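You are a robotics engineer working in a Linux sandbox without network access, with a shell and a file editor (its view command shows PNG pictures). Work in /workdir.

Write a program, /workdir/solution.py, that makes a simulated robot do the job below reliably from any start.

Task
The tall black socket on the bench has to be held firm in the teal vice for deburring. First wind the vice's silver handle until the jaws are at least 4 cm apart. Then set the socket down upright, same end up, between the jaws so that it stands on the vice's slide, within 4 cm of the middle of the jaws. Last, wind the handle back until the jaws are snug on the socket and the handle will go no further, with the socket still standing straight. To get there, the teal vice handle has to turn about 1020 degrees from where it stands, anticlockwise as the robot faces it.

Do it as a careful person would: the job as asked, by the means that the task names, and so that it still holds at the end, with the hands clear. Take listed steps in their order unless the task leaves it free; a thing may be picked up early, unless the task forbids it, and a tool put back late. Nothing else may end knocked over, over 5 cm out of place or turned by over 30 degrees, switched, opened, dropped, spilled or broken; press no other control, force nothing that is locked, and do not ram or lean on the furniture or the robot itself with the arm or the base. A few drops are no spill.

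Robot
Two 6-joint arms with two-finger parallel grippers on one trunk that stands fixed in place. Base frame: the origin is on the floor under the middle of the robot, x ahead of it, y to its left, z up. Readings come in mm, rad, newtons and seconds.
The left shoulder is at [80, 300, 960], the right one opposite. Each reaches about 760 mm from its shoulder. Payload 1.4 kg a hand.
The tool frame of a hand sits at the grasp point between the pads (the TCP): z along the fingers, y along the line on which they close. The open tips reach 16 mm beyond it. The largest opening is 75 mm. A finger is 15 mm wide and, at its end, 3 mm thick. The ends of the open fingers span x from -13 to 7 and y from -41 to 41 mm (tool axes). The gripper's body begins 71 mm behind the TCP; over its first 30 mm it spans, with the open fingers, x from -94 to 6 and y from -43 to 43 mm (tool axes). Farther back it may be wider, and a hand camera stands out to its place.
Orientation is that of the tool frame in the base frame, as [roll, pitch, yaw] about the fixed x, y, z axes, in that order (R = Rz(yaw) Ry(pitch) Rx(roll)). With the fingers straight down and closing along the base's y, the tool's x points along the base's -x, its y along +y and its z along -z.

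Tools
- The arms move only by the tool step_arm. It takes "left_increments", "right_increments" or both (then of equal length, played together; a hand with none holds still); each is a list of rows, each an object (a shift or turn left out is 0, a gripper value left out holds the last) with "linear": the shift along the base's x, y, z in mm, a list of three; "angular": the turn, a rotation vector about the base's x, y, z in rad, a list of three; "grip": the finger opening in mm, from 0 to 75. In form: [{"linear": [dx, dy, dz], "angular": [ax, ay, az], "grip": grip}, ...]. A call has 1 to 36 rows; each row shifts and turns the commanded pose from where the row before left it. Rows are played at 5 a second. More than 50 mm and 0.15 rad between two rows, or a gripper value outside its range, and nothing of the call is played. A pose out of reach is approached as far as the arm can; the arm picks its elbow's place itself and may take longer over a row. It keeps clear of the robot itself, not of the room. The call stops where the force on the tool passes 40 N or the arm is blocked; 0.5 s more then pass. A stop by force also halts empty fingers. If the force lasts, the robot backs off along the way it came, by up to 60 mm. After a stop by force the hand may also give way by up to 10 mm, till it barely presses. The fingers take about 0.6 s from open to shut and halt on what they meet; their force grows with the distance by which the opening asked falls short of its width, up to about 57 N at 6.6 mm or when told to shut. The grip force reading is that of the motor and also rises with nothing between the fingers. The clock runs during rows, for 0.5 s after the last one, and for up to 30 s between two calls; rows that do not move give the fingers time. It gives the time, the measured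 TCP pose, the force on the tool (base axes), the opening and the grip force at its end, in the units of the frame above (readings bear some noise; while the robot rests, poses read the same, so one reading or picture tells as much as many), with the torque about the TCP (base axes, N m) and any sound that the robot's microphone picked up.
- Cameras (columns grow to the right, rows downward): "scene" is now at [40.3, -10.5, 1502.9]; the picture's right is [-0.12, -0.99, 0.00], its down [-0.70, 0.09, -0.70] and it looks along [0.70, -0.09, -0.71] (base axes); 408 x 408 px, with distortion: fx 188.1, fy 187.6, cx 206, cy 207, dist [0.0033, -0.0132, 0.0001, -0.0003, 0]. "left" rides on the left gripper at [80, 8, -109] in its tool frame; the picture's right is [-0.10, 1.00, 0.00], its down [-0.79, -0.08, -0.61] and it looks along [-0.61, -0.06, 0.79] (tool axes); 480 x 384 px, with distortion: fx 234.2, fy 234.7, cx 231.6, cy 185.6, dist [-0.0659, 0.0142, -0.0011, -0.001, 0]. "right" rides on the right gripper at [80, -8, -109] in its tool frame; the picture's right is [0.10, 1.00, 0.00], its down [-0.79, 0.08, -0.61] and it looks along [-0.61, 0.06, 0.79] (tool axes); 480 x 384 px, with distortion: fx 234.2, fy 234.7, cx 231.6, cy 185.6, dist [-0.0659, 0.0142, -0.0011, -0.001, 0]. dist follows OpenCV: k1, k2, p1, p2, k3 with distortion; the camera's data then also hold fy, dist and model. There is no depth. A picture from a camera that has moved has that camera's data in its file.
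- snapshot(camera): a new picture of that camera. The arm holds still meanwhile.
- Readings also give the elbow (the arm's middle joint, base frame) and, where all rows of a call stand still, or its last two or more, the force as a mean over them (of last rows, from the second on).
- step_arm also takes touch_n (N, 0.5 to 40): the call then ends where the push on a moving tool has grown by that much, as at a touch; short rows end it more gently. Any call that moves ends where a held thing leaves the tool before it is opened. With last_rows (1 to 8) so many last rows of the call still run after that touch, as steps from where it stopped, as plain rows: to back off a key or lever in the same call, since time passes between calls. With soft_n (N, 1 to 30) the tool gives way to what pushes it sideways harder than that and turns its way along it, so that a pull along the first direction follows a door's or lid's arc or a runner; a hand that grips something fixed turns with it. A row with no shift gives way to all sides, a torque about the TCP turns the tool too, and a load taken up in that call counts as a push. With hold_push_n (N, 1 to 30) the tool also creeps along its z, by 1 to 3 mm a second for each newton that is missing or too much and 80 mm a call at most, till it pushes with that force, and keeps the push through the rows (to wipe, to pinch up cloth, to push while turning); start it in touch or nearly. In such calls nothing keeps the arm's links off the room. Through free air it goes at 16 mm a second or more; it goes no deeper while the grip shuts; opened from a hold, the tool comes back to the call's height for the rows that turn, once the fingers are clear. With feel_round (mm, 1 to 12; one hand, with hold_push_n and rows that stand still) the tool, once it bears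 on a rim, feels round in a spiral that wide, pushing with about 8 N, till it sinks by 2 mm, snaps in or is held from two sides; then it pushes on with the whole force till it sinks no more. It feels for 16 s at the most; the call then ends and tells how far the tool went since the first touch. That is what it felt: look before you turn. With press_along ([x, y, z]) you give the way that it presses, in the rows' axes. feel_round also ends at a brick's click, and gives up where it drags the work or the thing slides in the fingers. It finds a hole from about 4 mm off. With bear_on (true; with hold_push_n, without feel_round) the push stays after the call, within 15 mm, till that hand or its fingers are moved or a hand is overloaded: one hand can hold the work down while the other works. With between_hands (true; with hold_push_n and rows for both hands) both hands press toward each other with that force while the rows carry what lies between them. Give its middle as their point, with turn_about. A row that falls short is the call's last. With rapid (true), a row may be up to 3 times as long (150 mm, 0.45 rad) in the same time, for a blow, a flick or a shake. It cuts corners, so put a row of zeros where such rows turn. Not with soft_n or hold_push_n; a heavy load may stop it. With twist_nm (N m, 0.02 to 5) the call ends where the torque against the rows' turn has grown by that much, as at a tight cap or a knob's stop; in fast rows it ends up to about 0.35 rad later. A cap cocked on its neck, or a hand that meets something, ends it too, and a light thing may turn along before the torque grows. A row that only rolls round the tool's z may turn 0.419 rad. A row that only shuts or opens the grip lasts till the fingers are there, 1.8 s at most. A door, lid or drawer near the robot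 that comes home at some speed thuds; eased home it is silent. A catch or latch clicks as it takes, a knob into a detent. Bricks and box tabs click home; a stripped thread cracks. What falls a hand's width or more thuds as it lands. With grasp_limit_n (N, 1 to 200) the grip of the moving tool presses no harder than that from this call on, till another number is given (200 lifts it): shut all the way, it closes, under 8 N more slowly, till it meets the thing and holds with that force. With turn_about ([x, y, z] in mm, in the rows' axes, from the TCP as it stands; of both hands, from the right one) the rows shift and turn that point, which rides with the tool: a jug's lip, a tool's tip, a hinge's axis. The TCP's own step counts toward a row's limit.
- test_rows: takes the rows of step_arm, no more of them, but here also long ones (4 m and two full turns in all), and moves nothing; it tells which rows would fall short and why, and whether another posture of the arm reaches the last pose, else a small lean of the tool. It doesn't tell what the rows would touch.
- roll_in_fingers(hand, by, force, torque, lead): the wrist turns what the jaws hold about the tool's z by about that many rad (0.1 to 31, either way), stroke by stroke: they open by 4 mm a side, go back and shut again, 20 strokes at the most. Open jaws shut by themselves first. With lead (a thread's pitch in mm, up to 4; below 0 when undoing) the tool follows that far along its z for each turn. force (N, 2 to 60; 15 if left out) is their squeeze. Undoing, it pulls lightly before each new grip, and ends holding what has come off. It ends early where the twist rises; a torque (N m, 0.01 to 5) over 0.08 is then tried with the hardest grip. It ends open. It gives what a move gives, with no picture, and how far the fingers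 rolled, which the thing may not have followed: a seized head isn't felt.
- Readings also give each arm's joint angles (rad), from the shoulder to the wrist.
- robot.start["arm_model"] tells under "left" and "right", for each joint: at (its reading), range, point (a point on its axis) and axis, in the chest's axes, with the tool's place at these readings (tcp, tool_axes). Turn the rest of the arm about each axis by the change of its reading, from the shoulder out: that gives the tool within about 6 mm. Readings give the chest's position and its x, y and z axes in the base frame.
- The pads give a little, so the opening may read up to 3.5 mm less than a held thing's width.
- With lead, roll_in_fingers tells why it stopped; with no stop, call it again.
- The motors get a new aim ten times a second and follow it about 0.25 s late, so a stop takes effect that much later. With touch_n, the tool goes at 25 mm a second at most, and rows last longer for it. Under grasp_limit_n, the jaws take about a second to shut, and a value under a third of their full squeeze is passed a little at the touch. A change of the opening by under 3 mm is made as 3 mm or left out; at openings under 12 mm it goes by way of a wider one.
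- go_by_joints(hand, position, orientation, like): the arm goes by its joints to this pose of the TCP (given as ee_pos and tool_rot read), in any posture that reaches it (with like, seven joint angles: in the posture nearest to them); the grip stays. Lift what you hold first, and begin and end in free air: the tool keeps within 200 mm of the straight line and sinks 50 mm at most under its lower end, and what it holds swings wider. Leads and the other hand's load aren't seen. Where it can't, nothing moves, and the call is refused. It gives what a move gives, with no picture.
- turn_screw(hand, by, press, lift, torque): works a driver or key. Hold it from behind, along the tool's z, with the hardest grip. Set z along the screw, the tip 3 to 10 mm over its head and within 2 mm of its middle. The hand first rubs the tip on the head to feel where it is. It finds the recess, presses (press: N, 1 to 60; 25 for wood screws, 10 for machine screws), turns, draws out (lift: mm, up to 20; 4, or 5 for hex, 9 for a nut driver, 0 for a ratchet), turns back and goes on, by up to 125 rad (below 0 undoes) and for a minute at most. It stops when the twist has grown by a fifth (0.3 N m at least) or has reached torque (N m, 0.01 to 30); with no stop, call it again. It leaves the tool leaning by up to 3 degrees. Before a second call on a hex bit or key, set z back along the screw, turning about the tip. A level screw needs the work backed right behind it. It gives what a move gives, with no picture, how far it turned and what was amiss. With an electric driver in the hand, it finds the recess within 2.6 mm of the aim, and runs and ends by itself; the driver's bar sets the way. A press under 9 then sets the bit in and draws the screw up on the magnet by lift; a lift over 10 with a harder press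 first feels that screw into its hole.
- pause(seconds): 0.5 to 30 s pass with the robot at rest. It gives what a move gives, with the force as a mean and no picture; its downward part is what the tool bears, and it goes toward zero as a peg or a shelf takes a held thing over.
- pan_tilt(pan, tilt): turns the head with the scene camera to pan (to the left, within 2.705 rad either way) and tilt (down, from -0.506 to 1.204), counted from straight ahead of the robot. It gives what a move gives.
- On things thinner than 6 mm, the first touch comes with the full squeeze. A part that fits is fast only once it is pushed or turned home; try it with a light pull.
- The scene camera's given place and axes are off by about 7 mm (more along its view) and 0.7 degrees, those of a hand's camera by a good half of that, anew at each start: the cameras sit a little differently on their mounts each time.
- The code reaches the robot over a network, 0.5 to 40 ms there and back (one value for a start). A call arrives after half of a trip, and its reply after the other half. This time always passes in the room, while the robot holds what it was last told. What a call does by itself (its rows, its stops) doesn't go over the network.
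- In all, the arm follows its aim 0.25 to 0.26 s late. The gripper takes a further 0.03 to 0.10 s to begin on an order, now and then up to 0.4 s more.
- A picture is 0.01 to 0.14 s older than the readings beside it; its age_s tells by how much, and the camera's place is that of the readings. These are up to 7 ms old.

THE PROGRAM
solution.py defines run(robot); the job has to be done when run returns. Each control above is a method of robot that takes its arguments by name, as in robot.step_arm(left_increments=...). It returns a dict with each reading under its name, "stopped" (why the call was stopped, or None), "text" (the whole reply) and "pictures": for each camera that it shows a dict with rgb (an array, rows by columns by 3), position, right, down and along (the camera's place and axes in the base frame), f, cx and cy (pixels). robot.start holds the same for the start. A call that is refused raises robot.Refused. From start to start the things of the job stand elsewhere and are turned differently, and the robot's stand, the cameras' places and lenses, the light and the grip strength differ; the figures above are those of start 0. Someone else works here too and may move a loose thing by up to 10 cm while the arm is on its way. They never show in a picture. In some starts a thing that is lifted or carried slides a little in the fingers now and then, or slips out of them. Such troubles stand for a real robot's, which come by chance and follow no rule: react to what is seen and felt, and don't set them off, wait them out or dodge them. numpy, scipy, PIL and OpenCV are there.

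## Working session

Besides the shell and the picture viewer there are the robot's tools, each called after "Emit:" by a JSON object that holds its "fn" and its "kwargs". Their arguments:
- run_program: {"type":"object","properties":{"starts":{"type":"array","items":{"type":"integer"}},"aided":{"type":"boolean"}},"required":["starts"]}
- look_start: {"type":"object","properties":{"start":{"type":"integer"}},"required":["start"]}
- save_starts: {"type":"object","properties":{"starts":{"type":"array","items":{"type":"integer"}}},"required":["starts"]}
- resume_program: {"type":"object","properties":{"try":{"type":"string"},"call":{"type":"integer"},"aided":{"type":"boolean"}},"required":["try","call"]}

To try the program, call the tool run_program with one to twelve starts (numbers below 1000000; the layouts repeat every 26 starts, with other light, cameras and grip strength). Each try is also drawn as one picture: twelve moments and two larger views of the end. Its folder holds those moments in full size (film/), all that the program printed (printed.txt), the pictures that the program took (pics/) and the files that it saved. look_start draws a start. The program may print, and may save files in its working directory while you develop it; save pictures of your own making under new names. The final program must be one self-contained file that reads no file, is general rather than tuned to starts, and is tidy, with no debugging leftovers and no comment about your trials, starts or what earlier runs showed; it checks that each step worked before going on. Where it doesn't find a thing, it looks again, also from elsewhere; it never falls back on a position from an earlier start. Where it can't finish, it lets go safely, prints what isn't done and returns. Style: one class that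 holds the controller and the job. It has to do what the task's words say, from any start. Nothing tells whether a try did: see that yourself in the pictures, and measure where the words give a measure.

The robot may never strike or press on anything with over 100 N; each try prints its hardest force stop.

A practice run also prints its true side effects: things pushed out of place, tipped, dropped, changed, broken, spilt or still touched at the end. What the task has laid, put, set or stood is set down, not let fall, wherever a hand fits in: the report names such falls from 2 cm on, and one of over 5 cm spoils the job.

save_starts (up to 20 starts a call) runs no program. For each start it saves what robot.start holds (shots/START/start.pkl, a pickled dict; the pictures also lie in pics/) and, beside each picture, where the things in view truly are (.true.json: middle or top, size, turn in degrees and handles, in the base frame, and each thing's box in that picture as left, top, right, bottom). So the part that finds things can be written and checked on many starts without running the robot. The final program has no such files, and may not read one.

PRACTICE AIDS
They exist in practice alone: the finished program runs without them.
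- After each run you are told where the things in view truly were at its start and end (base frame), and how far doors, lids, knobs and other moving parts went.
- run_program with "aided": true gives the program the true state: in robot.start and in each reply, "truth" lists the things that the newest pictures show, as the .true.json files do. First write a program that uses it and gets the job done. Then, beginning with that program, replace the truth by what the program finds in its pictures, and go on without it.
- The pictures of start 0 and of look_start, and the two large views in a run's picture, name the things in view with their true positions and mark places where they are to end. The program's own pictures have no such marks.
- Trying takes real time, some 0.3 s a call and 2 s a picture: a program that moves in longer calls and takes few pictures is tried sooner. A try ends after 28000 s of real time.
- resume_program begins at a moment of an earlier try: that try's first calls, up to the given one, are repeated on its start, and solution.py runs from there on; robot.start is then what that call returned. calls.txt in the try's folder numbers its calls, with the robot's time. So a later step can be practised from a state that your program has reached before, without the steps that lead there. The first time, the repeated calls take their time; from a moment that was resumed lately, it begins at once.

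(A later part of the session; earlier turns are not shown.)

```bash
cd /workdir && cat src/c_vision.py
```

```text
# ---------------------------------------------------------------- pictures

def make_view(picture):
    """An undistorted picture with its colour cues, its camera's pose as read, and where it is blind."""
    focal, centre = np.array([picture["f"], picture["fy"]]), np.array([picture["cx"], picture["cy"]])
    matrix = np.vstack([np.c_[np.diag(focal), centre], Z])
    rgb = cv2.undistort(picture["rgb"], matrix, np.array(picture["dist"], float)).astype(np.float32)
    rgb = cv2.GaussianBlur(rgb, (0, 0), 0.6)
    soft = cv2.GaussianBlur(rgb, (0, 0), 0.8) + 12
    axes = Rotation.from_matrix(np.array([picture["right"], picture["down"], picture["along"]]).T).as_matrix()
    return Record(rgb=rgb, light=np.log(rgb.mean(2) + 8), focal=focal, centre=centre,
                  teal=np.log((0.7 * soft[..., 1] + 0.3 * soft[..., 2]) / soft[..., 0]),
                  pose=make_pose(picture["position"], axes),
                  blind=np.pad(np.zeros(np.subtract(rgb.shape[:2], 8), np.uint8), 4, constant_values=1))


def project(view, camera, points):
    local = (points - camera[:3, 3]) @ camera[:3, :3]
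    return local[..., :2] / np.maximum(local[..., 2:], 1) * view.focal + view.centre


def pixel_rays(view, camera, pixels):
    return np.c_[(pixels - view.centre) / view.focal, np.ones(len(pixels))] @ camera[:3, :3].T


def sample(image, pixels):
    """The image's values at the nearest pixels."""
    column, row = np.moveaxis(np.clip(pixels + 0.5, 0, np.subtract(image.shape[1::-1], 1)).astype(int), -1, 0)
    return image[row, column]


def normals_of(pixels, ahead):
    return unit(ahead - pixels)[..., ::-1] * (1, -1)


def find_edges(view, pixels, normals, reach, rise=None, cue=None):
    """How far along its normal each pixel's edge lies, and how clear that edge is (0 to 1).

    Where rise is not 0, only an edge at which the cue changes that way counts.
    """
    steps = np.arange(-reach - 2, reach + 2.01, 0.25)
    lines = (pixels[:, None] + steps[:, None] * normals[:, None]).astype(np.float32)
    colours = cv2.remap(view.rgb, lines, None, cv2.INTER_LINEAR, borderMode=cv2.BORDER_REPLICATE)
    contrast = np.linalg.norm(colours[:, 11:-5] - colours[:, 5:-11], axis=2)
    steps = steps[8:-8]
    merit = np.sqrt(contrast) * np.exp(-(steps / reach) ** 2 / 2)
    if cue is not None:
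        values = cv2.remap(cue, lines, None, cv2.INTER_LINEAR, borderMode=cv2.BORDER_REPLICATE)
        agrees = np.clip((values[:, 16:] - values[:, :-16]) * rise[:, None] / 0.2, 0.02, 1)
        merit *= np.where(rise[:, None] != 0, agrees, 1)
    contrast *= np.abs(steps - steps[merit.argmax(1), None]) < 1.6
    crest = np.maximum(contrast - 0.7 * contrast.max(1, keepdims=True), 0) + 1e-9
    return (crest * steps).sum(1) / crest.sum(1), np.clip(merit.max(1) / 4, 0, 1)


def fit_edges(place, targets, normals, weights, values, spread, reach):
    """The values for which place(values) lies on the edges found; spread holds them near zero."""
    def misses(trial):
        return ((place(trial) - targets) * normals).sum(1)

    for _ in range(8):
        miss = misses(values)
        slopes = np.array([misses(values + step) - miss for step in np.diag(spread) / 100]) * 100
        excess = 1 + (4 * miss * weights / reach) ** 2
        pulls = slopes * weights ** 2 / (np.sqrt(excess) if reach > 5 else excess)
        values = values - spread * np.linalg.solve(pulls @ slopes.T + np.eye(len(values)) / 2,
                                                   pulls @ miss + values / spread / 2)
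    return values, np.abs(misses(values))


def finger_outline(opening, side):
    return (FINGER + Y * opening / 2) * (1, side, 1)


def fit_mount(view, mount, opening):
    """The camera's true pose in the tool frame, from the fingers' outline, and the share that fits."""
    fingers = [finger_outline(opening, side) for side in (1, -1)]
    starts, runs = np.vstack([f[:-1] for f in fingers]), np.vstack([np.diff(f, axis=0) for f in fingers])
    points = np.vstack([starts + runs * part for part in (0.17, 0.5, 0.83)])
    normals = normals_of(project(view, mount, points), project(view, mount, points + np.tile(runs, (3, 1)) / 100))
    shifts = np.array(list(product(range(-10, 11), range(-10, 11), range(-18, 19, 3)))) @ mount[:3, :3].T
    pixels = project(view, mount, points - shifts[:, None])
    contrast = np.abs(sample(view.light, pixels + 1.5 * normals) - sample(view.light, pixels - 1.5 * normals))
    shift = shifts[np.minimum(contrast, 0.3).sum(1).argmax()]

    def place(values):
        return project(view, mount, points - values)

    for reach in (4, 3, 2):
        offsets, weights = find_edges(view, place(shift), normals, reach)
        shift, misses = fit_edges(place, place(shift) + offsets[:, None] * normals, normals, weights,
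                                  shift, np.full(3, 10.0), reach)
    return shifted(mount, shift), np.mean((misses < 0.7) & (weights > 0.4))


def blind_to(view, camera, points):
    """Marks the part of the picture that is taken up by the convex body with these points."""
    hull = cv2.convexHull(project(view, camera, points).round().astype(np.int32))
    cv2.fillConvexPoly(view.blind, hull, 1)
    cv2.polylines(view.blind, [hull], True, 1, 6)


def blind_to_gripper(view, mount, opening):
    for side in (1, -1):
        finger = finger_outline(opening, side)
        base = np.array([(7, opening / 2 + 29, -60), (-60, opening / 2 + 29, -70)]) * (1, side, 1)
        blind_to(view, mount, finger[3:11])
        blind_to(view, mount, np.vstack([finger[:4], finger[10:], base]))
    view.blind[int(project(view, mount, np.array([-45.0, 0.0, -48.0]))[1]) - 4:] = 1


def kinds_at(view, camera, solids, pixels):
    depths = ray_depths(solids, camera[:3, 3], pixel_rays(view, camera, pixels))
    return np.where(np.isfinite(depths.min(0)), np.array([body.kind for body in solids])[depths.argmin(0)], "")


def vice_edges(view, camera, solids):
    """Points on the vice's edges that this camera can see, with the way that teal changes across them."""
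    eye, parts = camera[:3, 3], []
    for number, body in enumerate(solids):
        if body.kind in ("handle", "bench"):
            continue
        facing = np.einsum("ekj,ej->ek", body.normals, eye - body.edges[:, 0]) > 0
        sharp = (body.normals[:, 0] * body.normals[:, 1]).sum(1) < 0.7
        for start, end in body.edges[(facing[:, 0] != facing[:, 1]) | (facing.all(1) & sharp)]:
            count = int(min(np.linalg.norm(np.subtract(*project(view, camera, np.array([start, end])))) / 3, 50)) + 1
            points = start + np.outer((np.arange(count) + 0.5) / count, end - start)
            parts.append(np.c_[points, points + unit(end - start), np.full(count, number)])
    points, ahead, numbers = np.split(np.vstack(parts), [3, 6], axis=1)
    numbers = numbers[:, 0].astype(int)
    pixels = project(view, camera, points)
    normals = normals_of(pixels, project(view, camera, ahead))
    before, beyond = (kinds_at(view, camera, solids, pixels + side * normals) for side in (-1.5, 1.5))
    seen = ((ray_depths(solids, eye, points - eye).min(0) > 0.995) & ((points - eye) @ camera[:3, 2] > 20)
            & (sample(view.blind, pixels) == 0) & ((before != beyond) | (numbers == 0))
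            & (before != "handle") & (beyond != "handle"))
    return Record(points=points[seen], pixels=pixels[seen], normals=normals[seen],
                  rise=((beyond == "teal") * 1.0 - (before == "teal"))[seen],
                  moves=np.array([body.moves for body in solids])[numbers[seen]],
                  trust=np.array([1.0 if body.kind == "teal" else 0.5 for body in solids])[numbers[seen]])


def teal_map(view):
    """From -1 where the picture is surely not teal to 1 where it is; 0 where it is blind."""
    cast = np.clip(np.median(view.teal[view.light > np.median(view.light)]), -0.1, 0.1)
    return (np.clip((view.teal - cast / 2 - 0.17) / 0.08, -1, 1) * (view.blind == 0)).astype(np.float32)


def red_pixels(view):
    """Where the picture shows the bench's red edge."""
    return view.rgb[..., 0] + 10 > 1.7 * (view.rgb[..., 1:].max(2) + 10)


def match_teal(view, camera, solids, reach, step):
    """The turn, scale and shift in the picture that lay the vice's teal parts best on its teal pixels."""
    teal = teal_map(view)[::step, ::step]
    grid = np.indices(teal.shape)[::-1].reshape(2, -1).T * step
    drawn = (kinds_at(view, camera, solids, grid) == "teal").reshape(teal.shape).astype(np.float32)
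    if not drawn.any():
        return np.eye(2, 3)
    pattern = 2 * drawn - cv2.dilate(drawn, np.ones((9, 9)))
    middle, matches = tuple(np.argwhere(drawn).mean(0)[::-1]), []
    for degrees, scale in product((0, -3, 3, -6, 6), (1, 0.94, 1.06, 0.88, 1.13)):
        warp = cv2.getRotationMatrix2D(middle, degrees, scale)
        fits = cv2.matchTemplate(np.pad(teal, reach // step), cv2.warpAffine(pattern, warp, teal.shape[::-1]),
                                 cv2.TM_CCORR)
        _, best, _, corner = cv2.minMaxLoc(fits)
        warp[:, 2] = (warp[:, 2] + corner - reach // step) * step
        matches.append((best / scale, warp))
    return max(matches, key=lambda match: match[0])[1]


def fit_vice(view, camera, gap, shapes, spread, search=0, step=2):
    """Fits the camera's pose in the vice frame and the jaws' gap, starting from these.

    shapes(gap) gives the solids; spread is how far position, orientation and gap may be off;
    search is how many pixels round the expected place the vice is looked for first.
    """
    def place(values):
        return project(view, shifted(camera, values[:3], values[3:6]),
                       edges.points - np.outer(edges.moves, X) * (values[6] - fitted[6]))

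    fitted, share = np.zeros(7), 0.0
    for reach in ((0,) if search else ()) + (7, 5, 3, 2, 2):
        edges = vice_edges(view, shifted(camera, fitted[:3], fitted[3:6]), shapes(gap + fitted[6]))
        if len(edges.points) < 20:
            return Record(camera=camera, gap=gap, share=0.0)
        if reach:
            reach = reach * step / 2 + (step < 2)
            offsets, weights = find_edges(view, edges.pixels, edges.normals, reach, edges.rise, view.teal)
        else:
            warp = match_teal(view, camera, shapes(gap), search, step)
            offsets = ((edges.pixels @ warp[:, :2].T + warp[:, 2] - edges.pixels) * edges.normals).sum(1)
            weights, reach = np.full(len(offsets), 0.1), 20
        fitted, misses = fit_edges(place, edges.pixels + offsets[:, None] * edges.normals, edges.normals,
                                   weights * edges.trust, fitted, np.asarray(spread, float), reach)
        share = np.average((misses < 1) & (weights > 0.3), weights=edges.trust)
    return Record(camera=shifted(camera, fitted[:3], fitted[3:6]), gap=gap + fitted[6], share=share)


def fit_bar(view, camera, gap, angles):
    """Which of these angles the handle's bar has, and how clearly it shows (0 to 1)."""
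    spots = np.r_[np.arange(-60, -17, 3), np.arange(18, 61, 3)][:, None]
    along = np.array([bar_direction(angle) for angle in angles])[:, None]
    points = (BAR_X - gap) * X + SCREW_HEIGHT * Z + spots * along
    aside = unit(np.cross(along, points - camera[:3, 3]))
    pixels = project(view, camera, points + np.array([-7.5, -2.5, 0, 2.5, 7.5])[:, None, None, None] * aside)
    colours = np.log(sample(view.rgb, pixels) + 12)
    contrast = np.minimum(*(np.linalg.norm(colours[1:4] - colours[side], axis=-1).mean(0) for side in (0, 4)))
    seen = sample(view.blind, pixels).max(0) == 0
    merit = (np.minimum(contrast, 0.6) / 0.6 * seen).sum(1) / np.maximum(seen.sum(1), 12)
    best = merit.argmax()
    crest = np.maximum(merit - 0.8 * merit[best], 1e-9) * (np.abs(angles - angles[best]) < 12 * DEG)
    return np.average(angles, weights=crest), merit[best]


def socket_edges(view, camera, middles, axes):
    """The outline's pixels, their outward normals and which of them are not hidden."""
    eye = camera[:3, 3]
    pixels = project(view, camera, socket_outline(middles, axes, eye))
    normals = normals_of(pixels, project(view, camera, socket_outline(middles, axes, eye, 0.01)))
    normals *= np.sign(((pixels - pixels.mean(-2, keepdims=True)) * normals).sum(-1, keepdims=True))
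    return pixels, normals, sample(view.blind, pixels) == 0


def search_socket(view, camera, middles, axes, least_seen=16):
    """Which of these poses shows a dark socket against its surroundings best, and how well (up to 1)."""
    axes = np.broadcast_to(axes, middles.shape)
    depth = (middles - camera[:3, 3]) @ camera[:3, 2]
    core = project(view, camera, middles[:, None] + axes[:, None] * np.array([-30, 0, 20, 34])[:, None])
    dark = sample(view.light - cv2.blur(view.light, (71, 71)), core) < -0.15
    likely = np.flatnonzero((depth > 60) & (dark & (sample(view.blind, core) == 0)).any(1))
    if not len(likely):
        return Record(middle=middles[0], axis=axes[0], merit=0.0)
    merits = []
    for some in np.array_split(likely, len(likely) // 2000 + 1):
        pixels, normals, seen = socket_edges(view, camera, middles[some], axes[some])
        normals *= np.maximum(2.5 * view.focal[0] / depth[some], 1.3)[:, None, None]
        inner, outer = sample(view.light, pixels - normals), sample(view.light, pixels + normals)
        body = np.sort(np.where(seen, inner, np.inf), axis=1)[np.arange(len(some)), seen.sum(1) // 3]
        marks = np.clip((outer - inner) / 0.35, -1, 1) - np.clip(inner - body[:, None] - 0.35, 0, 0.5)
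        merits.append((marks * seen).sum(1) / np.maximum(seen.sum(1), least_seen))
    merits = np.concatenate(merits)
    best = likely[merits.argmax()]
    return Record(middle=middles[best], axis=axes[best], merit=merits.max())


def fit_socket(view, camera, middle, axis, spread):
    """Refines the socket's middle and axis; spread is how far each may be off."""
    def pose(values):
        return middle + values[:3], turn(values[3:]) @ axis

    def place(values):
        return project(view, camera, socket_outline(*pose(values), camera[:3, 3]))[seen]

    fitted, share = np.zeros(6), 0.0
    size = SOCKET_RADIUS * view.focal[0] / np.linalg.norm(middle - camera[:3, 3])
    for reach in np.clip(size * np.array([0.25, 0.15, 0.1, 0.05]), 1.5, 7).round():
        pixels, normals, seen = socket_edges(view, camera, *pose(fitted))
        if seen.sum() < 5:
            return Record(middle=middle, axis=axis, share=0.0)
        pixels, normals = pixels[seen], normals[seen]
        offsets, weights = find_edges(view, pixels, normals, reach, np.ones(len(pixels)), view.light)
        fitted, misses = fit_edges(place, pixels + (offsets[:, None] + BLUR) * normals, normals, weights,
                                   fitted, np.asarray(spread, float), reach)
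        share = np.mean((misses < 1) & (weights > 0.3))
    return Record(middle=pose(fitted)[0], axis=pose(fitted)[1], share=share)


def sharp_edges(view):
    """For each of 8 directions, how clearly a sharp edge, not a soft shadow's, crosses it at each pixel (0 to 1)."""
    detail = cv2.GaussianBlur(view.light, (0, 0), 0.6) - cv2.GaussianBlur(view.light, (0, 0), 3)
    angles = np.arange(8) * np.pi / 8
    across = np.abs(np.dstack(np.gradient(detail)) @ np.array([np.sin(angles), np.cos(angles)]))
    return np.clip((across - np.roll(across, 4, axis=2)) / 0.035, 0, 1).astype(np.float32)


def trace_socket(view, camera, middle, axis, doubt, swing):
    """The socket's pose whose outline runs best along sharp edges, up to doubt mm and swing rad off this one."""
    random, sharp, spread = np.random.default_rng(0), sharp_edges(view), np.array([doubt, doubt, 12, swing])
    trials = random.uniform(-1, 1, (8000, 4)) * spread
    for reach, scatter in ((7, 3.0), (5, 2.0), (3, 1.0), (3, 0.5), (1, 0.0)):
        middles, axes = middle + trials[:, :3], Rotation.from_rotvec(np.outer(trials[:, 3], Z)).apply(axis)
        pixels, normals, seen = socket_edges(view, camera, middles, axes)
        ways = np.round(np.arctan2(normals[..., 1:], normals[..., :1]) * 8 / np.pi).astype(int) % 8
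        marks = np.take_along_axis(sample(cv2.dilate(sharp, np.ones((reach, reach))), pixels), ways, -1)[..., 0]
        merits = (marks * seen).sum(1) / np.maximum(seen.sum(1), 18)
        best = np.argsort(((trials / spread) ** 2).sum(1) / 50 - merits)[:60]
        steps = random.normal(size=(3000, 4)) * scatter * (1, 1, 1, 0.03)
        trials = np.clip(np.repeat(trials[best], 50, axis=0) + steps, -spread, spread)
    return Record(middle=middles[best[0]], axis=axes[best[0]], merit=merits[best[0]])


def locate_socket(view, camera, middle, doubt):
    """The standing socket within doubt mm of this place, or None."""
    level, upward = np.linspace(-doubt, doubt, 17), np.linspace(-14, 14, 9)
    found = search_socket(view, camera, middle + np.array(list(product(level, level, upward))), Z)
    ray = unit(found.middle - camera[:3, 3])
    fit = max((fit_socket(view, camera, found.middle + farther * ray + higher * Z, Z, [8] * 3 + [0.03] * 3)
               for farther, higher in product((0, -8, 9, 18, 28), (0, -7, 7))), key=lambda one: one.share)
    return fit if found.merit > 0.5 and fit.share > 0.65 else None


def top_sign(view, camera, socket):
    """Above 0 where the socket's axis seems to point to its open end, below 0 where it does not.

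    The open end shows a dark hole within a lighter rim, and the label sits nearer the closed end.
    """
    def light_at(radii, angles, heights):
        points = np.stack(np.broadcast_arrays(radii * np.cos(angles), radii * np.sin(angles), heights), axis=-1)
        return sample(view.light, project(view, camera, apply(frame, points)))

    frame = socket_frame(socket.middle, socket.axis, camera[:3, 3] - socket.middle)
    heights = np.arange(-22, 23)
    side = light_at(SOCKET_RADIUS, np.arange(-60, 61, 5)[:, None] * DEG, heights)
    label = -(np.maximum(side - np.median(side, axis=1, keepdims=True) - 0.3, 0) @ np.sign(heights)).mean()
    eye = apply(np.linalg.inv(frame), camera[:3, 3])
    near, hole = np.sign(eye[2]), 0.0
    if near * eye[2] - SOCKET_LENGTH / 2 > 0.35 * eye[0]:
        face = light_at(np.array([3, 6, 9, 14, 15.5])[:, None], np.arange(0, 360, 10) * DEG, near * SOCKET_LENGTH / 2)
        hole = np.clip((np.median(face[3:].max(0)) - np.median(face[:3]) - 0.22) / 0.15, -1, 2)
    return np.clip(label, -2, 2) + near * hole


def shows_in_jaws(view, camera, gap):
    """Whether a dark band as wide as the socket stands out just above the jaws, near their middle."""
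    points = np.array(list(product([-gap / 2 - 10], range(-56, 57, 2), JAW_TOP + np.array([1.5, 3, 4.5]))))
    light = sample(view.light, project(view, camera, points)).reshape(-1, 3).mean(1)
    runs = np.lib.stride_tricks.sliding_window_view(light, 31)
    left, core, right = (np.median(runs[:, part], axis=1) for part in (slice(0, 5), slice(9, 22), slice(26, 31)))
    return np.max(np.minimum(left, right) - core) > 0.5


def find_vice(view):
    """The vice as a camera that looks down on it shows it: its frame, its gap and the bench's edge."""
    teal = (teal_map(view) > 0).astype(np.uint8)
    count, labels, stats, _ = cv2.connectedComponentsWithStats(cv2.dilate(teal, np.ones((11, 11))))
    if count < 2:
        return None
    patch = np.argwhere((labels == 1 + stats[1:, cv2.CC_STAT_AREA].argmax()) & (teal > 0))[:, ::-1]
    ray = unit(pixel_rays(view, view.pose, patch.mean(0, keepdims=True))[0])
    grid = np.indices((121, 121)).reshape(2, -1).T + patch.mean(0).round() - 60
    distance, gap = 900.0, WIDE_GAP - OPENING_TURN * GAP_PER_RAD
    for _ in range(2):
        camera = make_pose((-20, 0, 105) - distance * ray, view.pose[:3, :3])
        distance *= np.sqrt(np.sum(kinds_at(view, camera, vice_solids(gap), grid) == "teal") / len(patch))
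    fit = fit_vice(view, make_pose((-20, 0, 105) - distance * ray, view.pose[:3, :3]), gap, vice_solids,
                   [100, 100, 100, 0.002, 0.002, 0.05, 0.3], search=10, step=1)
    if fit.share < 0.5:
        return None
    origin = apply(view.pose @ np.linalg.inv(fit.camera), np.zeros(3))
    rays = pixel_rays(view, view.pose, np.argwhere(red_pixels(view))[:, ::-1])
    x, y, _ = (view.pose[:3, 3] - origin + rays * (origin[2] - view.pose[2, 3]) / rays[:, 2:]).T
    strips = [(np.abs(y - middle) < 8) & (np.abs(x + 150) < 150) for middle in range(-400, 151, 15)]
    rim = np.array([(y[strip].mean(), x[strip].max()) for strip in strips if strip.sum() > 5])
    if len(rim) < 10:
        return None
    slope, edge = theilslopes(rim[:, 1], rim[:, 0], method="joint")[:2]
    return Record(frame=make_pose(origin, turn(-Z * np.arctan(slope))), gap=fit.gap, bench_edge=edge)
```

```bash
cd /workdir && sed -n 1,360p src/d_job.py
```

```text
# ---------------------------------------------------------------- the job

class ViceJob:
    """Opens the vice, stands the socket in it and winds it tight."""

    def __init__(self, robot):
        self.robot, self.readings = robot, robot.start
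        self.hands = {side: self.make_hand(side) for side in SIDES}
        self.winder = self.hands["right"]
        self.frame = self.bench_edge = None
        self.gap, self.gap_looks = None, 0
        self.bar = self.first_bar = None
        self.raisings = 0
        self.to_do = ["open the vice", "stand the socket in the vice", "tighten the vice"]

    def make_hand(self, side):
        model, chest = self.readings["arm_model"][side], np.array(self.readings["chest position"])
        arm = Record(rest=np.array(model["at"])[JOINTS], axes=unit(np.array(model["axis"])[JOINTS]),
                     points=np.array(model["point"])[JOINTS] + chest, limits=np.array(model["range"])[JOINTS],
                     tool=make_pose(model["tcp"] + chest,
                                    Rotation.from_matrix(np.transpose(model["tool_axes"])).as_matrix()))
        hand = Record(side=side, sign=SIDES[side], arm=arm, drive=np.zeros(6), trim=np.zeros(6), load=0.0,
                      body=body_points(SIDES[side]), offset=np.zeros(3), twist=np.zeros(3),
                      located=False, parked=False, held=None)
        hand.aim = self.read_pose(hand)
        view = make_view(self.readings["pictures"][side])
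        nominal = np.linalg.inv(hand.aim) @ view.pose
        mount, share = fit_mount(view, nominal, self.width(hand))
        hand.mount = mount if share > 0.4 else nominal
        return hand

    # ------------------------------------------------------------ readings and motion

    def read_pose(self, hand):
        return make_pose(self.readings[hand.side + "_ee_pos"],
                         Rotation.from_euler("xyz", self.readings[hand.side + "_tool_rot"]).as_matrix())

    def joints(self, hand):
        angles = np.array(self.readings[hand.side + "_joint angles"])[JOINTS]
        return arm_joints(hand.arm, self.read_pose(hand), angles)[0]

    def width(self, hand):
        return self.readings[hand.side + "_grip_width"]

    def tool(self, hand):
        """Where the tool is in the vice frame, going by the readings and the last look."""
        return about_roll_axis(np.linalg.inv(self.frame) @ self.read_pose(hand), hand.offset, hand.twist)

    def as_read(self, hand, pose):
        return self.frame @ about_roll_axis(pose, -hand.offset, -hand.twist)

    def play(self, hand, rows):
        """Plays rows; tells whether they all ran."""
        for first in range(0, len(rows), 36):
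            self.readings = self.robot.step_arm(**{hand.side + "_increments": rows[first:first + 36]})
            if self.readings["stopped"] or "out of reach" in self.readings["text"]:
                hand.aim = self.read_pose(hand)
                return False
        return True

    def drive(self, hand, poses, step, load=None, grip=None):
        """Leads the read pose along straight lines, aiming ahead of it by the joints' friction and give."""
        path, joints, rows = [self.read_pose(hand)], self.joints(hand), []
        for pose in poses:
            path += poses_between(path[-1], pose, step, step / 220, 1 if load is None else 4)
        for pose, hand.load in zip(path[1:], np.linspace(hand.load, hand.load if load is None else load,
                                                         len(path))[1:]):
            before, joints = joints, arm_joints(hand.arm, pose, joints)[0]
            hand.drive = np.clip(hand.drive + (joints - before) / 0.001, -1, 1)
            lever = pose[:3, :3] @ hand.held.middle if hand.held else np.zeros(3)
            torques = hand.load * np.r_[Z, np.cross(lever, Z)] @ arm_pose(hand.arm, joints)[1] / 1000
            lead = joints + FRICTION * hand.drive + hand.trim + GIVE * torques
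            goal = arm_pose(hand.arm, np.clip(lead, *(hand.arm.limits.T + ((0.01,), (-0.01,)))))[0]
            for aim in poses_between(hand.aim, goal, 42, 0.148):
                rows.append({"linear": (aim - hand.aim)[:3, 3].tolist(),
                             "angular": turn_between(hand.aim, aim).tolist()})
                hand.aim = aim
        if grip is not None:
            rows[0]["grip"] = float(grip)
        hand.goal, hand.parked = joints, False
        return self.play(hand, rows + [{}, {}])

    def move(self, hand, *poses, step=28, grip=None, within=np.inf):
        """Moves through free air by way of these poses; tells whether it got within so many mm of the last."""
        poses = [self.as_read(hand, pose) for pose in poses]
        for _ in range(4):
            if not self.drive(hand, poses, step, grip=grip):
                return False
            lag = np.clip(hand.goal - self.joints(hand), -0.012, 0.012)
            hand.trim = np.clip(hand.trim + 0.25 * lag, -0.03, 0.03)
            if np.linalg.norm((self.read_pose(hand) - arm_pose(hand.arm, hand.goal)[0])[:3, 3]) < within:
                return True
            poses, grip = poses[-1:], None
        return False

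    def press(self, hand, pose, step=28, load=None, grip=None):
        """Moves while the hand, or what it holds, touches something."""
        return self.drive(hand, [self.as_read(hand, pose)], step, load, grip)

    def set_grip(self, hand, opening):
        self.play(hand, [{"grip": float(opening)}, {}, {}])

    def withdraw(self, hand):
        """Draws a hand straight back until it is well in front of the vice and the bench."""
        pose = self.tool(hand)
        if pose[0, 3] > CLEAR_X + 15:
            self.move(hand, shifted(pose, pose[:3, 2] * (1, 1, 0) * (CLEAR_X - pose[0, 3]) / max(pose[0, 2], 0.5)))

    def park(self, hand):
        """Tucks an arm in, and only then swings it outward, clear of the shelves and of the other arm."""
        if not hand.parked:
            if hand.located:
                self.withdraw(hand)
            self.drive(hand, [arm_pose(hand.arm, joints)[0] for joints in PARKING], 28)
            hand.parked = True

    # ------------------------------------------------------------ looking

    def scene_view(self):
        return make_view(self.robot.snapshot(camera="scene")["pictures"]["scene"])

    def survey(self):
        """Finds the vice and the bench with the head camera, turning the head if need be."""
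        found = find_vice(make_view(self.readings["pictures"]["scene"]))
        for pan, tilt in ((0.0, 0.75), (0.5, 0.75), (-0.5, 0.75), (0.0, 0.5), (0.0, 1.0)):
            if found:
                break
            for hand in self.hands.values():
                self.park(hand)
            self.robot.pan_tilt(pan=pan, tilt=tilt)
            found = find_vice(self.scene_view())
        if not found:
            raise RuntimeError("the vice was not found")
        self.frame, self.gap, self.bench_edge = found.frame, found.gap, found.bench_edge

    def shapes(self, gap=None):
        return vice_solids(self.gap if gap is None else gap, self.bar, self.bench_edge)

    def hand_view(self, hand):
        view = make_view(self.robot.snapshot(camera=hand.side)["pictures"][hand.side])
        blind_to_gripper(view, hand.mount, self.width(hand))
        return view

    def look_at_vice(self, hand, doubt, gap_doubt=0.3):
        """Corrects the tool's pose, which may be off by doubt mm, from a picture of the vice."""
        view, fits = self.hand_view(hand), []
        if hand.held:
            self.follow_held(hand, view)
        spread = [doubt] * 3 + [min(doubt / 250, 0.05)] * 3 + [gap_doubt]
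        for search in (4 * doubt, 0, 8 * doubt):
            fits.append(fit_vice(view, self.tool(hand) @ hand.mount, self.gap, self.shapes, spread, search))
            if fits[-1].share > 0.75:
                break
        fit = max(fits, key=lambda one: one.share)
        if fit.share < 0.6:
            return None
        hand.offset, hand.twist = pose_gap(np.linalg.inv(self.frame) @ self.read_pose(hand),
                                           fit.camera @ np.linalg.inv(hand.mount))
        hand.located, fit.view = True, view
        return fit

    def look_at_jaws(self, hand, doubt):
        """As look_at_vice, and also refines the gap between the jaws."""
        fit = self.look_at_vice(hand, doubt, 3.0)
        if fit:
            self.gap_looks += 1
            self.gap += (fit.gap - self.gap) / self.gap_looks
        return fit

    def note_bar(self, angle):
        self.gap -= (angle - self.bar) * GAP_PER_RAD
        self.bar = angle

    def overview(self, hand):
        """Takes a hand to a safe place in front of the vice, and from there measures the vice and its bar."""
        for other in self.hands.values():
            if other is not hand:
                self.park(other)
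        for aside, height in ((130, 125), (170, 150), (90, 165)):
            self.move(hand, make_pose((CLEAR_X, hand.sign * aside, height),
                                      hand_axes(-hand.sign * aside / 340, 24 * DEG)), grip=75)
            fit = self.look_at_jaws(hand, 12 if hand.located else 25)
            if fit:
                angle, merit = fit_bar(fit.view, fit.camera, fit.gap, np.arange(-90, 90, 2) * DEG + (self.bar or 0.0))
                if merit > 0.75:
                    if self.bar is None:
                        self.bar = self.first_bar = angle
                    self.note_bar(angle)
                    return
        raise RuntimeError("the hand's camera does not show the vice and its handle")

    # ------------------------------------------------------------ the handle

    def bar_pose(self, roll, back):
        """The tool so many mm short of the bar, with the wrist's roll axis on the vice's screw."""
        axes = hand_axes(0, 0, roll)
        return make_pose((BAR_X - self.gap - back, 0, SCREW_HEIGHT) - axes @ ROLL_AXIS, axes)

    def roll(self, hand):
        across = self.tool(hand)[:3, 0]
        return np.arctan2(across[1], -across[2])

    def face_handle(self, hand, roll):
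        """Goes to the pose in front of the bar, rolling the way that the wrist allows."""
        rolls = np.linspace(self.roll(hand), roll, 3)[1:]
        return self.move(hand, *[self.bar_pose(angle, STAND_OFF) for angle in rolls])

    def wind(self, goal):
        """Winds the handle to this angle, stroke by stroke; tells whether it stuck before that."""
        hand, way, misses, gripped = self.winder, np.sign(goal - self.bar), 0, True
        self.move(hand, self.bar_pose(0, STAND_OFF + 15), grip=BAR_OPENING)
        while way * (goal - self.bar) > 7 * DEG:
            if misses > 3:
                raise RuntimeError("the handle could not be gripped")
            self.face_handle(hand, -way * np.pi / 2)
            if not self.look_at_jaws(hand, 10) or not gripped:
                self.leave_handle()
                self.move(hand, self.bar_pose(0, STAND_OFF + 15), grip=BAR_OPENING)
            roll = way * ((way * self.bar + WIDEST_ROLL) % np.pi - WIDEST_ROLL)
            self.face_handle(hand, roll)
            if self.move(hand, self.bar_pose(roll, 4), step=12):
                self.set_grip(hand, 0)
            gripped = 5 < self.width(hand) < 14
            stuck = gripped and self.stroke(hand, roll, way * min(way * (goal - self.bar), np.pi / 2 - way * roll))
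            self.press(hand, self.tool(hand), grip=BAR_OPENING)
            self.set_grip(hand, BAR_OPENING)
            self.move(hand, self.bar_pose(self.roll(hand), STAND_OFF), step=12)
            if stuck:
                return True
            misses += not gripped
        return False

    def stroke(self, hand, roll, angle):
        """Turns the gripped bar, in short steps where the jaws near the socket; tells whether it stuck."""
        way, shut, start = np.sign(angle), self.width(hand), self.bar
        done = 0.0
        while done < abs(angle):
            free = (self.gap - 2 * SOCKET_RADIUS - 1.8) / GAP_PER_RAD if way > 0 else np.inf
            done = min(done + np.clip(free, 7 * DEG, 61 * DEG), abs(angle))
            ran = self.press(hand, self.bar_pose(roll + way * done, 4))
            self.note_bar(start + self.roll(hand) - roll)
            if not ran or done - way * (self.bar - start) > TIGHT_LAG or self.width(hand) > shut + 2:
                return True
        return False

    def open_vice(self):
        """Winds the jaws apart and leaves the bar upright, out of the way of the hand."""
        for _ in range(3):
            goal = min(self.first_bar - OPENING_TURN, self.bar - (WIDE_GAP - 1.5 - self.gap) / GAP_PER_RAD)
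            goal = np.pi * np.floor(goal / np.pi + 0.05)
            if goal < self.bar - 10 * DEG:
                self.wind(goal)
                self.leave_handle()
            if self.gap > WIDE_GAP - 2 and abs(np.sin(self.bar)) < 0.25:
                return
        raise RuntimeError("the jaws do not open far enough")

    def leave_handle(self):
        self.move(self.winder, self.bar_pose(0, STAND_OFF + 15))
        self.overview(self.winder)

    # ------------------------------------------------------------ the socket

    def find_socket(self):
        """The socket where the head camera shows it on the bench, standing or lying, or None."""
        spots = np.array([(x, y, 0) for x in np.arange(self.bench_edge + 5, 200, 4)
                          for y in np.arange(-460, 200, 4) if abs(y) > 40 and np.hypot(x - 39, y) > 90])
        for hand in self.hands.values():
            self.park(hand)
        for _ in range(2):
            view, finds = self.scene_view(), []
            view.light = cv2.morphologyEx(view.light, cv2.MORPH_OPEN, np.ones((7, 7)))  # wipes out thin glints
            camera = np.linalg.inv(self.frame) @ view.pose
            for axis in RESTING_AXES:
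                middles = spots + resting_height(axis) * Z
                light = sample(view.light, project(view, camera, middles[:, None] + np.outer(range(-20, 30, 10), axis)))
                black = np.median(light, axis=1) < np.median(light) - 0.25
                if black.any():
                    finds.append(search_socket(view, camera, middles[black], axis))
            socket = max(finds, key=lambda find: find.merit + 0.1 * find.axis[2], default=None)
            if socket and socket.merit > 0.6:
                return socket
        return None

    def slot(self):
        return np.array([-1.5 - self.gap / 2, 0, SLIDE_TOP + SOCKET_LENGTH / 2])

    def heading(self, hand, point):
        """The way from the arm's base to a point, along which it reaches farthest."""
        way = point - apply(np.linalg.inv(self.frame), hand.arm.points[0]) - hand.offset
        return np.arctan2(way[1], way[0])

    def slot_heading(self, hand):
        """The heading for the vice's slot, slanted enough for the camera to pass beside the handle."""
        return -hand.sign * max(-hand.sign * self.heading(hand, self.slot()), 20 * DEG)

    def grasp_pose(self, hand, middle, pitch):
        """The tool's pose with the pads on the top of an upright socket."""
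        heading = self.heading(hand, middle)
        rise = SOCKET_LENGTH / 2 - GRIP_LENGTH + 7 / np.cos(pitch) + 4 * np.tan(pitch)
        return make_pose(middle + turn(Z * heading) @ (-4, 0, rise), hand_axes(heading, pitch))

    def ease(self, hand, shapes, poses, opening=None, least=LEAST_ELBOW):
        """How far the elbow stays bent at the last of these poses; 0 if out of reach or too near the vice or bench.

        Where their opening is given, the fingers too have to keep off the vice.
        """
        for pose in poses:
            if clearance(shapes, apply(pose, hand.body)) < 7:
                return 0.0
            if opening and any(clearance(shapes[:-1], apply(pose, finger_outline(opening, side))) < 4
                               for side in (1, -1)):
                return 0.0
        joints, miss = arm_joints(hand.arm, self.as_read(hand, poses[-1]), REACHING)
        return min(joints[2], EASY_ELBOW) * (miss < 0.5 and joints[2] > least)

    def best_pitch(self, hand, *middles):
        """How easily, and at what pitch, a hand holds the socket at all these places; below 0 if it cannot."""
        shapes, choices = self.shapes(), [(-1.0, 0.0)]
        for pitch in np.arange(6, 34, 3) * DEG:
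            ease = min(self.ease(hand, shapes, [self.grasp_pose(hand, middle, pitch)]) for middle in middles)
            if ease:
                choices.append((ease - abs(pitch - 24 * DEG) / 2, pitch))
        return max(choices)

    def plan(self, middle):
        """Which hand takes the socket, at what pitch, and to which spot on the bench if not into the vice."""
        def onward(hand, source):
            ease, pitch = self.best_pitch(hand, self.slot() + ENTRY_LIFT * Z, source)
            return ease - 0.1 * (hand.sign * source[1] < 0), pitch

        plans = [(*onward(hand, middle), hand, None) for hand in self.hands.values()]
        if max(plan[0] for plan in plans) < EASY_ELBOW - 0.35:
            for inward, aside in product((40, 60), (-185, -160, -140)):
                spot = np.array([self.bench_edge + inward, aside, SOCKET_LENGTH / 2])
                then = max(onward(hand, spot)[0] for hand in self.hands.values())
                for hand in self.hands.values():
                    ease, pitch = self.best_pitch(hand, middle, spot)
                    plans.append((min(ease, then) - 0.25 + then / 10, pitch, hand, spot))
        ease, pitch, hand, spot = max(plans, key=lambda plan: plan[0])
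        if ease < 0:
            raise RuntimeError("the socket is out of reach")
        return hand, pitch, spot

    def socket_view(self, hand):
        """A hand camera's view without the bench's red edge, which outshines the socket's outline, and its pose."""
        view = self.hand_view(hand)
        view.blind |= cv2.dilate(red_pixels(view).astype(np.uint8), np.ones((11, 11)))
        return view, self.tool(hand) @ hand.mount

    def follow_held(self, hand, view):
        """Measures how the socket sits in the fingers, and hides it from the view."""
        held = hand.held
        axes = np.array([turn(Y * angle) @ held.axis for angle in np.arange(-12, 13, 2) * DEG])
        tops = held.middle + np.outer(SOCKET_LENGTH / 2 + np.arange(-14, 5), held.axis)
        middles = (tops[:, None] - axes * SOCKET_LENGTH / 2).reshape(-1, 3)
        found = search_socket(view, hand.mount, middles, np.tile(axes, (len(tops), 1)), least_seen=12)
        fit = fit_socket(view, hand.mount, found.middle, found.axis, [2, 0.5, 2, 0.01, 0.02, 0.01])
```

```bash
cd /workdir && sed -n 361,700p src/d_job.py
```

```text
        if found.merit > 0.55 and fit.share > 0.7:
            held.middle, held.axis = fit.middle, fit.axis
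        blind_to(view, hand.mount, socket_outline(held.middle, held.axis, hand.mount[:3, 3]))

    def holds_socket(self, hand):
        return abs(self.width(hand) - 2 * SOCKET_RADIUS + 1.5) < 3.5

    def grip_socket(self, hand, socket):
        """Shuts the fingers on the socket and takes up its weight; tells whether it is held."""
        to_tool, opening = np.linalg.inv(self.tool(hand)), min(self.width(hand), 75)
        top = apply(to_tool, socket.middle + socket.axis * SOCKET_LENGTH / 2) * (1, 0, 1)
        axis = unit(to_tool[:3, :3] @ socket.axis * (1, 0, 1))
        self.set_grip(hand, 0)
        if not self.holds_socket(hand):
            self.set_grip(hand, opening)
            return False
        hand.held = Record(middle=top - axis * SOCKET_LENGTH / 2, axis=axis, source=socket.middle)
        return self.press(hand, self.tool(hand), load=SOCKET_WEIGHT)

    def pick(self, hand, middle, pitch):
        """Closes in on the standing socket, look by look, grips it and lifts it; tells whether it is held."""
        def short_of(back):
            pose = self.grasp_pose(hand, middle, pitch)
            return shifted(pose, back * (0.3 * Z - turn(Z * self.heading(hand, middle)) @ X))

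        self.move(hand, short_of((middle[0] - CLEAR_X) / np.cos(self.heading(hand, middle))), short_of(85), grip=75)
        for back, doubt in ((35, 32), (0, 14), (0, 10), (0, 10), (0, 10), (None, 10)):
            socket = locate_socket(*self.socket_view(hand), middle, doubt)
            if not socket:
                return False
            middle = socket.middle
            miss = turn(-Z * self.heading(hand, middle)) @ (short_of(0) - self.tool(hand))[:3, 3]
            if np.all(np.abs(miss) < (2.5, 2, 2)) or back is None:
                break
            if not self.move(hand, short_of(back), step=12):
                return False
        return self.grip_socket(hand, socket) and self.carry(hand, middle + 25 * Z, step=8)

    def carry_pose(self, hand, middle, heading=None):
        """The tool's pose with the held socket upright at this place."""
        axis = hand.held.axis
        axes = hand_axes(self.heading(hand, middle) if heading is None else heading, np.arctan2(-axis[2], -axis[0]))
        axes = turn(np.cross(axes @ axis, Z)) @ axes
        return make_pose(middle - axes @ hand.held.middle, axes)

    def held_at(self, hand):
        return apply(self.tool(hand), hand.held.middle)

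    def carry(self, hand, *middles, heading=None, **options):
        """Moves the held socket by way of these places; tells whether it got there, still held."""
        ran = self.move(hand, *[self.carry_pose(hand, middle, heading) for middle in middles], **options)
        return ran and self.holds_socket(hand)

    def carry_to(self, hand, goal):
        """Carries the socket to a place beside the vice, over the vice if that lies between."""
        here, way = self.held_at(hand), []
        if here[1] * goal[1] < 0:
            over = np.array([-60, np.sign(goal[1]) * 90, JAW_TOP + SOCKET_LENGTH / 2 + 20])
            way = [(*here[:2], max(here[2], 120)), over * (1, -1, 1), over, (*goal[:2], max(goal[2], 120))]
        return self.carry(hand, *np.array([*way, goal]))

    def let_go(self, hand, pose):
        """Lowers the socket until its weight is taken, and opens the fingers a little."""
        self.press(hand, pose, step=3)
        self.press(hand, shifted(pose, -Z), load=0.0)
        for more in (4, 9):
            self.set_grip(hand, 2 * SOCKET_RADIUS + more)
        hand.held = None

    def set_down(self, hand, middle, heading=None):
        """Stands the socket, held by its top, at this place and draws the hand away."""
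        pose = self.carry_pose(hand, middle, heading)
        self.let_go(hand, pose)
        self.move(hand, shifted(pose, 32 * Z - 6 * pose[:3, 2]), step=8, within=7)
        self.withdraw(hand)

    def stand_on_bench(self, hand, spot):
        """Sets the held socket down at a spot on the bench; tells whether it got there."""
        if not self.carry_to(hand, spot + 25 * Z):
            return False
        self.follow_held(hand, self.hand_view(hand))
        if not self.carry(hand, spot + 10 * Z, step=8):
            return False
        self.set_down(hand, spot)
        return True

    def lowest_middle(self, hand):
        """The middle of the held socket in the vice, as low as the slide and the jaws under the fingers let it."""
        middle, shapes = self.slot(), self.shapes()
        fingers = finger_points(2 * SOCKET_RADIUS)
        while clearance(shapes, apply(self.carry_pose(hand, middle, self.slot_heading(hand)), fingers)) < 0:
            middle = middle + Z / 2
        return middle

    def beside_slot(self, hand, distance):
        return self.lowest_middle(hand) + (0, hand.sign * distance, ENTRY_LIFT)

    def line_up(self, hand, distance, slack):
        """Brings the held socket so far from the jaws' middle, until a picture shows it in line with the slot."""
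        for _ in range(5):
            if not self.carry(hand, self.beside_slot(hand, distance), heading=self.slot_heading(hand), step=10):
                return False
            if self.look_at_vice(hand, 12 if distance > 100 else 8):
                if np.all(np.abs(self.held_at(hand) - self.beside_slot(hand, distance)) < slack):
                    return True
        return False

    def insert(self, hand):
        """Brings the held socket between the jaws from the hand's own side and sets it down."""
        if not self.carry_to(hand, self.beside_slot(hand, 135)):
            return False
        for distance, slack in ((120, 15), (90, (2.5, 6, 4)), (58, (3, 8, 5)), (28, (3, 8, 5)), (0, (3, 5, 6))):
            if not self.line_up(hand, distance, slack):
                return False
        self.set_down(hand, self.lowest_middle(hand), self.slot_heading(hand))
        return True

    def free_hand(self, hand):
        """After a carry that failed: puts the socket back if it is still held, or else lowers it where it is."""
        if self.holds_socket(hand):
            here = self.held_at(hand)
            if abs(here[1]) < 120 and here[2] < JAW_TOP:
                self.carry(hand, np.array([here[0], np.sign(here[1] + hand.sign * 20) * 135, here[2] + 5]),
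                           heading=self.slot_heading(hand), step=10)
            if self.holds_socket(hand) and self.stand_on_bench(hand, hand.held.source):
                return
        while self.holds_socket(hand):
            pose = self.tool(hand)
            self.press(hand, shifted(pose, -15 * Z), step=5)
            if self.tool(hand)[2, 3] > pose[2, 3] - 6:
                self.let_go(hand, self.tool(hand))
                break
        hand.held, hand.load = None, 0.0
        self.move(hand, shifted(self.tool(hand), 30 * Z))

    def stands_in_vice(self, hand):
        """Whether the socket's top shows above the jaws, where it is when it stands on the slide."""
        for aside in (60, 30):
            self.move(hand, make_pose((-165, hand.sign * aside, 215), hand_axes(-hand.sign * aside / 150, 32 * DEG)),
                      grip=75)
            seen = self.look_at_vice(hand, 12)
            if seen and shows_in_jaws(seen.view, seen.camera, self.gap):
                return True
        return False

    # ------------------------------------------------------------ a socket that has fallen over

    def look_from(self, hand, middle, bearing):
        """A hand camera's view of a place on the bench along this bearing, and its pose; None if out of reach."""
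        shapes, axes = self.shapes(), hand_axes(bearing, 55 * DEG)
        for back in range(100, 351, 50):
            pose = make_pose((*middle[:2], 115) - back * axes[:, 2] * (1, 1, 0), axes)
            if self.ease(hand, shapes, poses_between(from_front(pose), pose, 20, 1), 90):
                arrived = self.move(hand, from_front(pose), pose, grip=75)
                seen = self.socket_view(hand)
                self.move(hand, from_front(pose))
                return seen if arrived else None
        return None

    def examine(self, middle):
        """The socket near this place, seen closely from several sides, with its axis toward its open end; or None."""
        hand = self.hands["left" if middle[1] > 0 else "right"]
        self.overview(hand)
        standing, lying, socket = [], [], None
        for bearing in (5, 45, 25, 65, -20):
            seen = self.look_from(hand, middle, -hand.sign * bearing * DEG)
            if not seen:
                continue
            for looks, axis in ((standing, Z), (lying, X)):
                looks.append(trace_socket(*seen, np.r_[middle[:2], resting_height(axis)], axis, 35, 2.0))
                looks[-1].sign = top_sign(*seen, looks[-1])
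            looks = max(standing, lying, key=lambda kind: sum(look.merit + 0.05 * look.axis[2] for look in kind))
            best = max(looks, key=lambda look: look.merit)
            sign = 2 * best.axis[2] + sum(round(look.axis @ best.axis) * look.sign for look in looks)
            socket = Record(middle=best.middle, axis=best.axis * np.sign(sign)) if best.merit > 0.75 else None
            if socket and len(looks) > 1 and abs(sign) > 1.8:
                break
        return socket

    def plan_raising(self, middle, top, tolerance):
        """A hold on the lying socket, and the tool's pose for putting it down in that hold.

        The socket is stood up if a hold allows it whose merit is within tolerance of the best;
        if not, it is laid down where it is easier to take.
        """
        def standing(hold):
            for aside in (-165, -190, -220) if hold.stands else ():
                spot = np.array([self.bench_edge + 45, aside, SOCKET_LENGTH / 2])
                yield socket_frame(spot, Z, turn(Z * self.heading(hold.hand, spot)) @ X) @ hold.grasp, 0.0

        def lying(hold, bearing, spot):
            for way in (bearing, -bearing):
                axis = hold.end * turn(Z * (self.heading(hold.hand, spot) + way * DEG)) @ X
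                for pose, risk in lying_holds(spot, axis, hold.grasp):
                    if np.linalg.norm(turn_between(hold.take, pose)) < 135 * DEG:
                        yield pose, risk

        shapes, holds = self.shapes(), []
        for hand, end, along, lean in product(self.hands.values(), (1, -1), (-20, 0, 20), (-42, -30, -15, 8, 20, 33)):
            grasp = make_pose((-8, 0, along), hand_axes(0, lean * DEG))
            for pose, risk in lying_holds(middle, end * top, grasp):
                ease = self.ease(hand, shapes, way_down(pose), LYING_OPENING, least=0.25)
                if ease:
                    holds.append(Record(hand=hand, grasp=grasp, take=pose, end=end,
                                        stands=end > 0 and lean > 0 and along >= 0,
                                        merit=ease - risk - (abs(along) + abs(lean)) / 500))
        holds.sort(key=lambda hold: -hold.merit)
        holds = [hold for hold in holds if hold.merit > holds[0].merit - tolerance]
        spots = [np.array([self.bench_edge + 45, -250, SOCKET_RADIUS]), middle]
        for goal in [None, *product((112, 95, 135, 70, 160, 30), spots)]:
            for hold in holds:
                puts = [(self.ease(hold.hand, shapes, way_down(pose), LYING_OPENING) - 1.5 * risk, pose)
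                        for pose, risk in (lying(hold, *goal) if goal else standing(hold))]
                merit, put = max(puts, key=lambda choice: choice[0], default=(0, None))
                if merit > 0.4:
                    return hold, put
        raise RuntimeError("the socket has fallen over where it cannot be reached")

    def way_across(self, hand, take, put):
        """The poses by which a hand carries the socket from one hold to another, no higher than it has to."""
        ends, shapes = [way_down(pose)[1] for pose in (take, put)], self.shapes()
        if take[1, 3] * put[1, 3] < 0:
            over = [make_pose((-60, np.sign(pose[1, 3]) * 110, JAW_TOP + 75), put[:3, :3]) for pose in ends]
            return [ends[0], way_down(take)[0], *over, way_down(put)[0]]
        for lift in (15, 45, 75, 100):
            way = [shifted(pose, lift * Z) for pose in ends]
            if self.ease(hand, shapes, poses_between(*way, 20, 0.15), LYING_OPENING, least=0.25):
                break
        return [ends[0], *way]

    def raise_socket(self, socket):
        """Takes the lying socket and stands it up, or else lays it down where that is easier."""
        socket.middle[2] = SOCKET_RADIUS
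        self.raisings += 1
        hold, put = self.plan_raising(socket.middle, socket.axis, 0.3 * self.raisings)
        hand, take = hold.hand, hold.take
        grasp = np.linalg.inv(socket_frame(socket.middle, socket.axis, -Z)) @ take
        if hand.parked:
            self.overview(hand)
        high = way_down(take)[0]
        arrived = self.move(hand, from_front(high), high, shifted(high, -45 * Z), grip=LYING_OPENING)
        for back, doubt in ((35, 20), (0, 6)):
            socket = trace_socket(*self.socket_view(hand), socket.middle, socket.axis, doubt, doubt / 80)
            take = socket_frame(socket.middle, socket.axis, -Z) @ grasp
            arrived = arrived and socket.merit > 0.6 and self.move(hand, shifted(take, -back * take[:3, 2]), step=10)
        if arrived and self.grip_socket(hand, socket):
            self.move(hand, *self.way_across(hand, take, put), shifted(put, 12 * Z), step=18)
            if self.holds_socket(hand):
                self.let_go(hand, shifted(put, -3 * Z))
        hand.held, hand.load = None, 0.0
        high, near, _ = way_down(self.tool(hand))
        self.move(hand, near, high, from_front(high), step=15)

    # ------------------------------------------------------------ the steps

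    def fetch(self, middle):
        """Takes the standing socket into the vice or, if it has to change hands, nearer; tells how that ended."""
        self.overview(self.plan(middle)[0])
        hand, pitch, spot = self.plan(middle)
        if hand.parked:
            self.overview(hand)
        if self.pick(hand, middle, pitch):
            if spot is None:
                if self.insert(hand) and self.stands_in_vice(hand):
                    return "in the vice"
            elif self.stand_on_bench(hand, spot):
                return "undisturbed"
        if hand.held:
            self.free_hand(hand)
        return "in doubt"

    def load_vice(self):
        """Brings the socket into the vice, looking for it anew whenever it is not where it was meant to be."""
        outcome = "undisturbed"
        for _ in range(16):
            socket = self.find_socket()
            if not socket:
                self.overview(self.winder)
                if self.stands_in_vice(self.winder):
                    return
                raise RuntimeError("the socket is nowhere to be seen")
            if outcome != "undisturbed" or socket.axis[2] < 0.7:
                socket = self.examine(socket.middle) or (socket if socket.axis[2] > 0.7 else None)
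            outcome = "in doubt"
            if not socket:
                continue
            if socket.axis[2] < -0.7:
                raise RuntimeError("the socket stands on its open end")
            if socket.axis[2] < 0.7:
                self.raise_socket(socket)
            else:
                outcome = self.fetch(np.r_[socket.middle[:2], SOCKET_LENGTH / 2])
            if outcome == "in the vice":
                return
        raise RuntimeError("the socket could not be brought into the vice")

    def close_vice(self):
        """Winds the jaws onto the socket until the handle sticks."""
        self.overview(self.winder)
        for _ in range(3):
            stuck = self.wind(self.bar + (self.gap - 2 * SOCKET_RADIUS + 3) / GAP_PER_RAD)
            if not stuck or self.gap < 2 * SOCKET_RADIUS + 2:
                break
        self.move(self.winder, self.bar_pose(0, STAND_OFF + 15))
        if not stuck or self.gap >= 2 * SOCKET_RADIUS + 2:
            raise RuntimeError("the jaws do not come up against the socket")
        self.withdraw(self.winder)
        if not self.stands_in_vice(self.winder):
            raise RuntimeError("the socket is not seen standing in the vice")

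    def run(self):
        try:
            self.survey()
            self.overview(self.winder)
            for step in (self.open_vice, self.load_vice, self.close_vice):
                step()
                self.to_do.pop(0)
        except (RuntimeError, self.robot.Refused) as trouble:
            print(f"Stopped because {trouble}. Not done: {'; '.join(self.to_do)}.")
        else:
            print("The socket stands clamped in the vice.")
        for hand in self.hands.values():
            if hand.held:
                self.free_hand(hand)
            if self.width(hand) < BAR_OPENING - 5:
                self.set_grip(hand, BAR_OPENING)
            self.park(hand)


def run(robot):
    ViceJob(robot).run()
```

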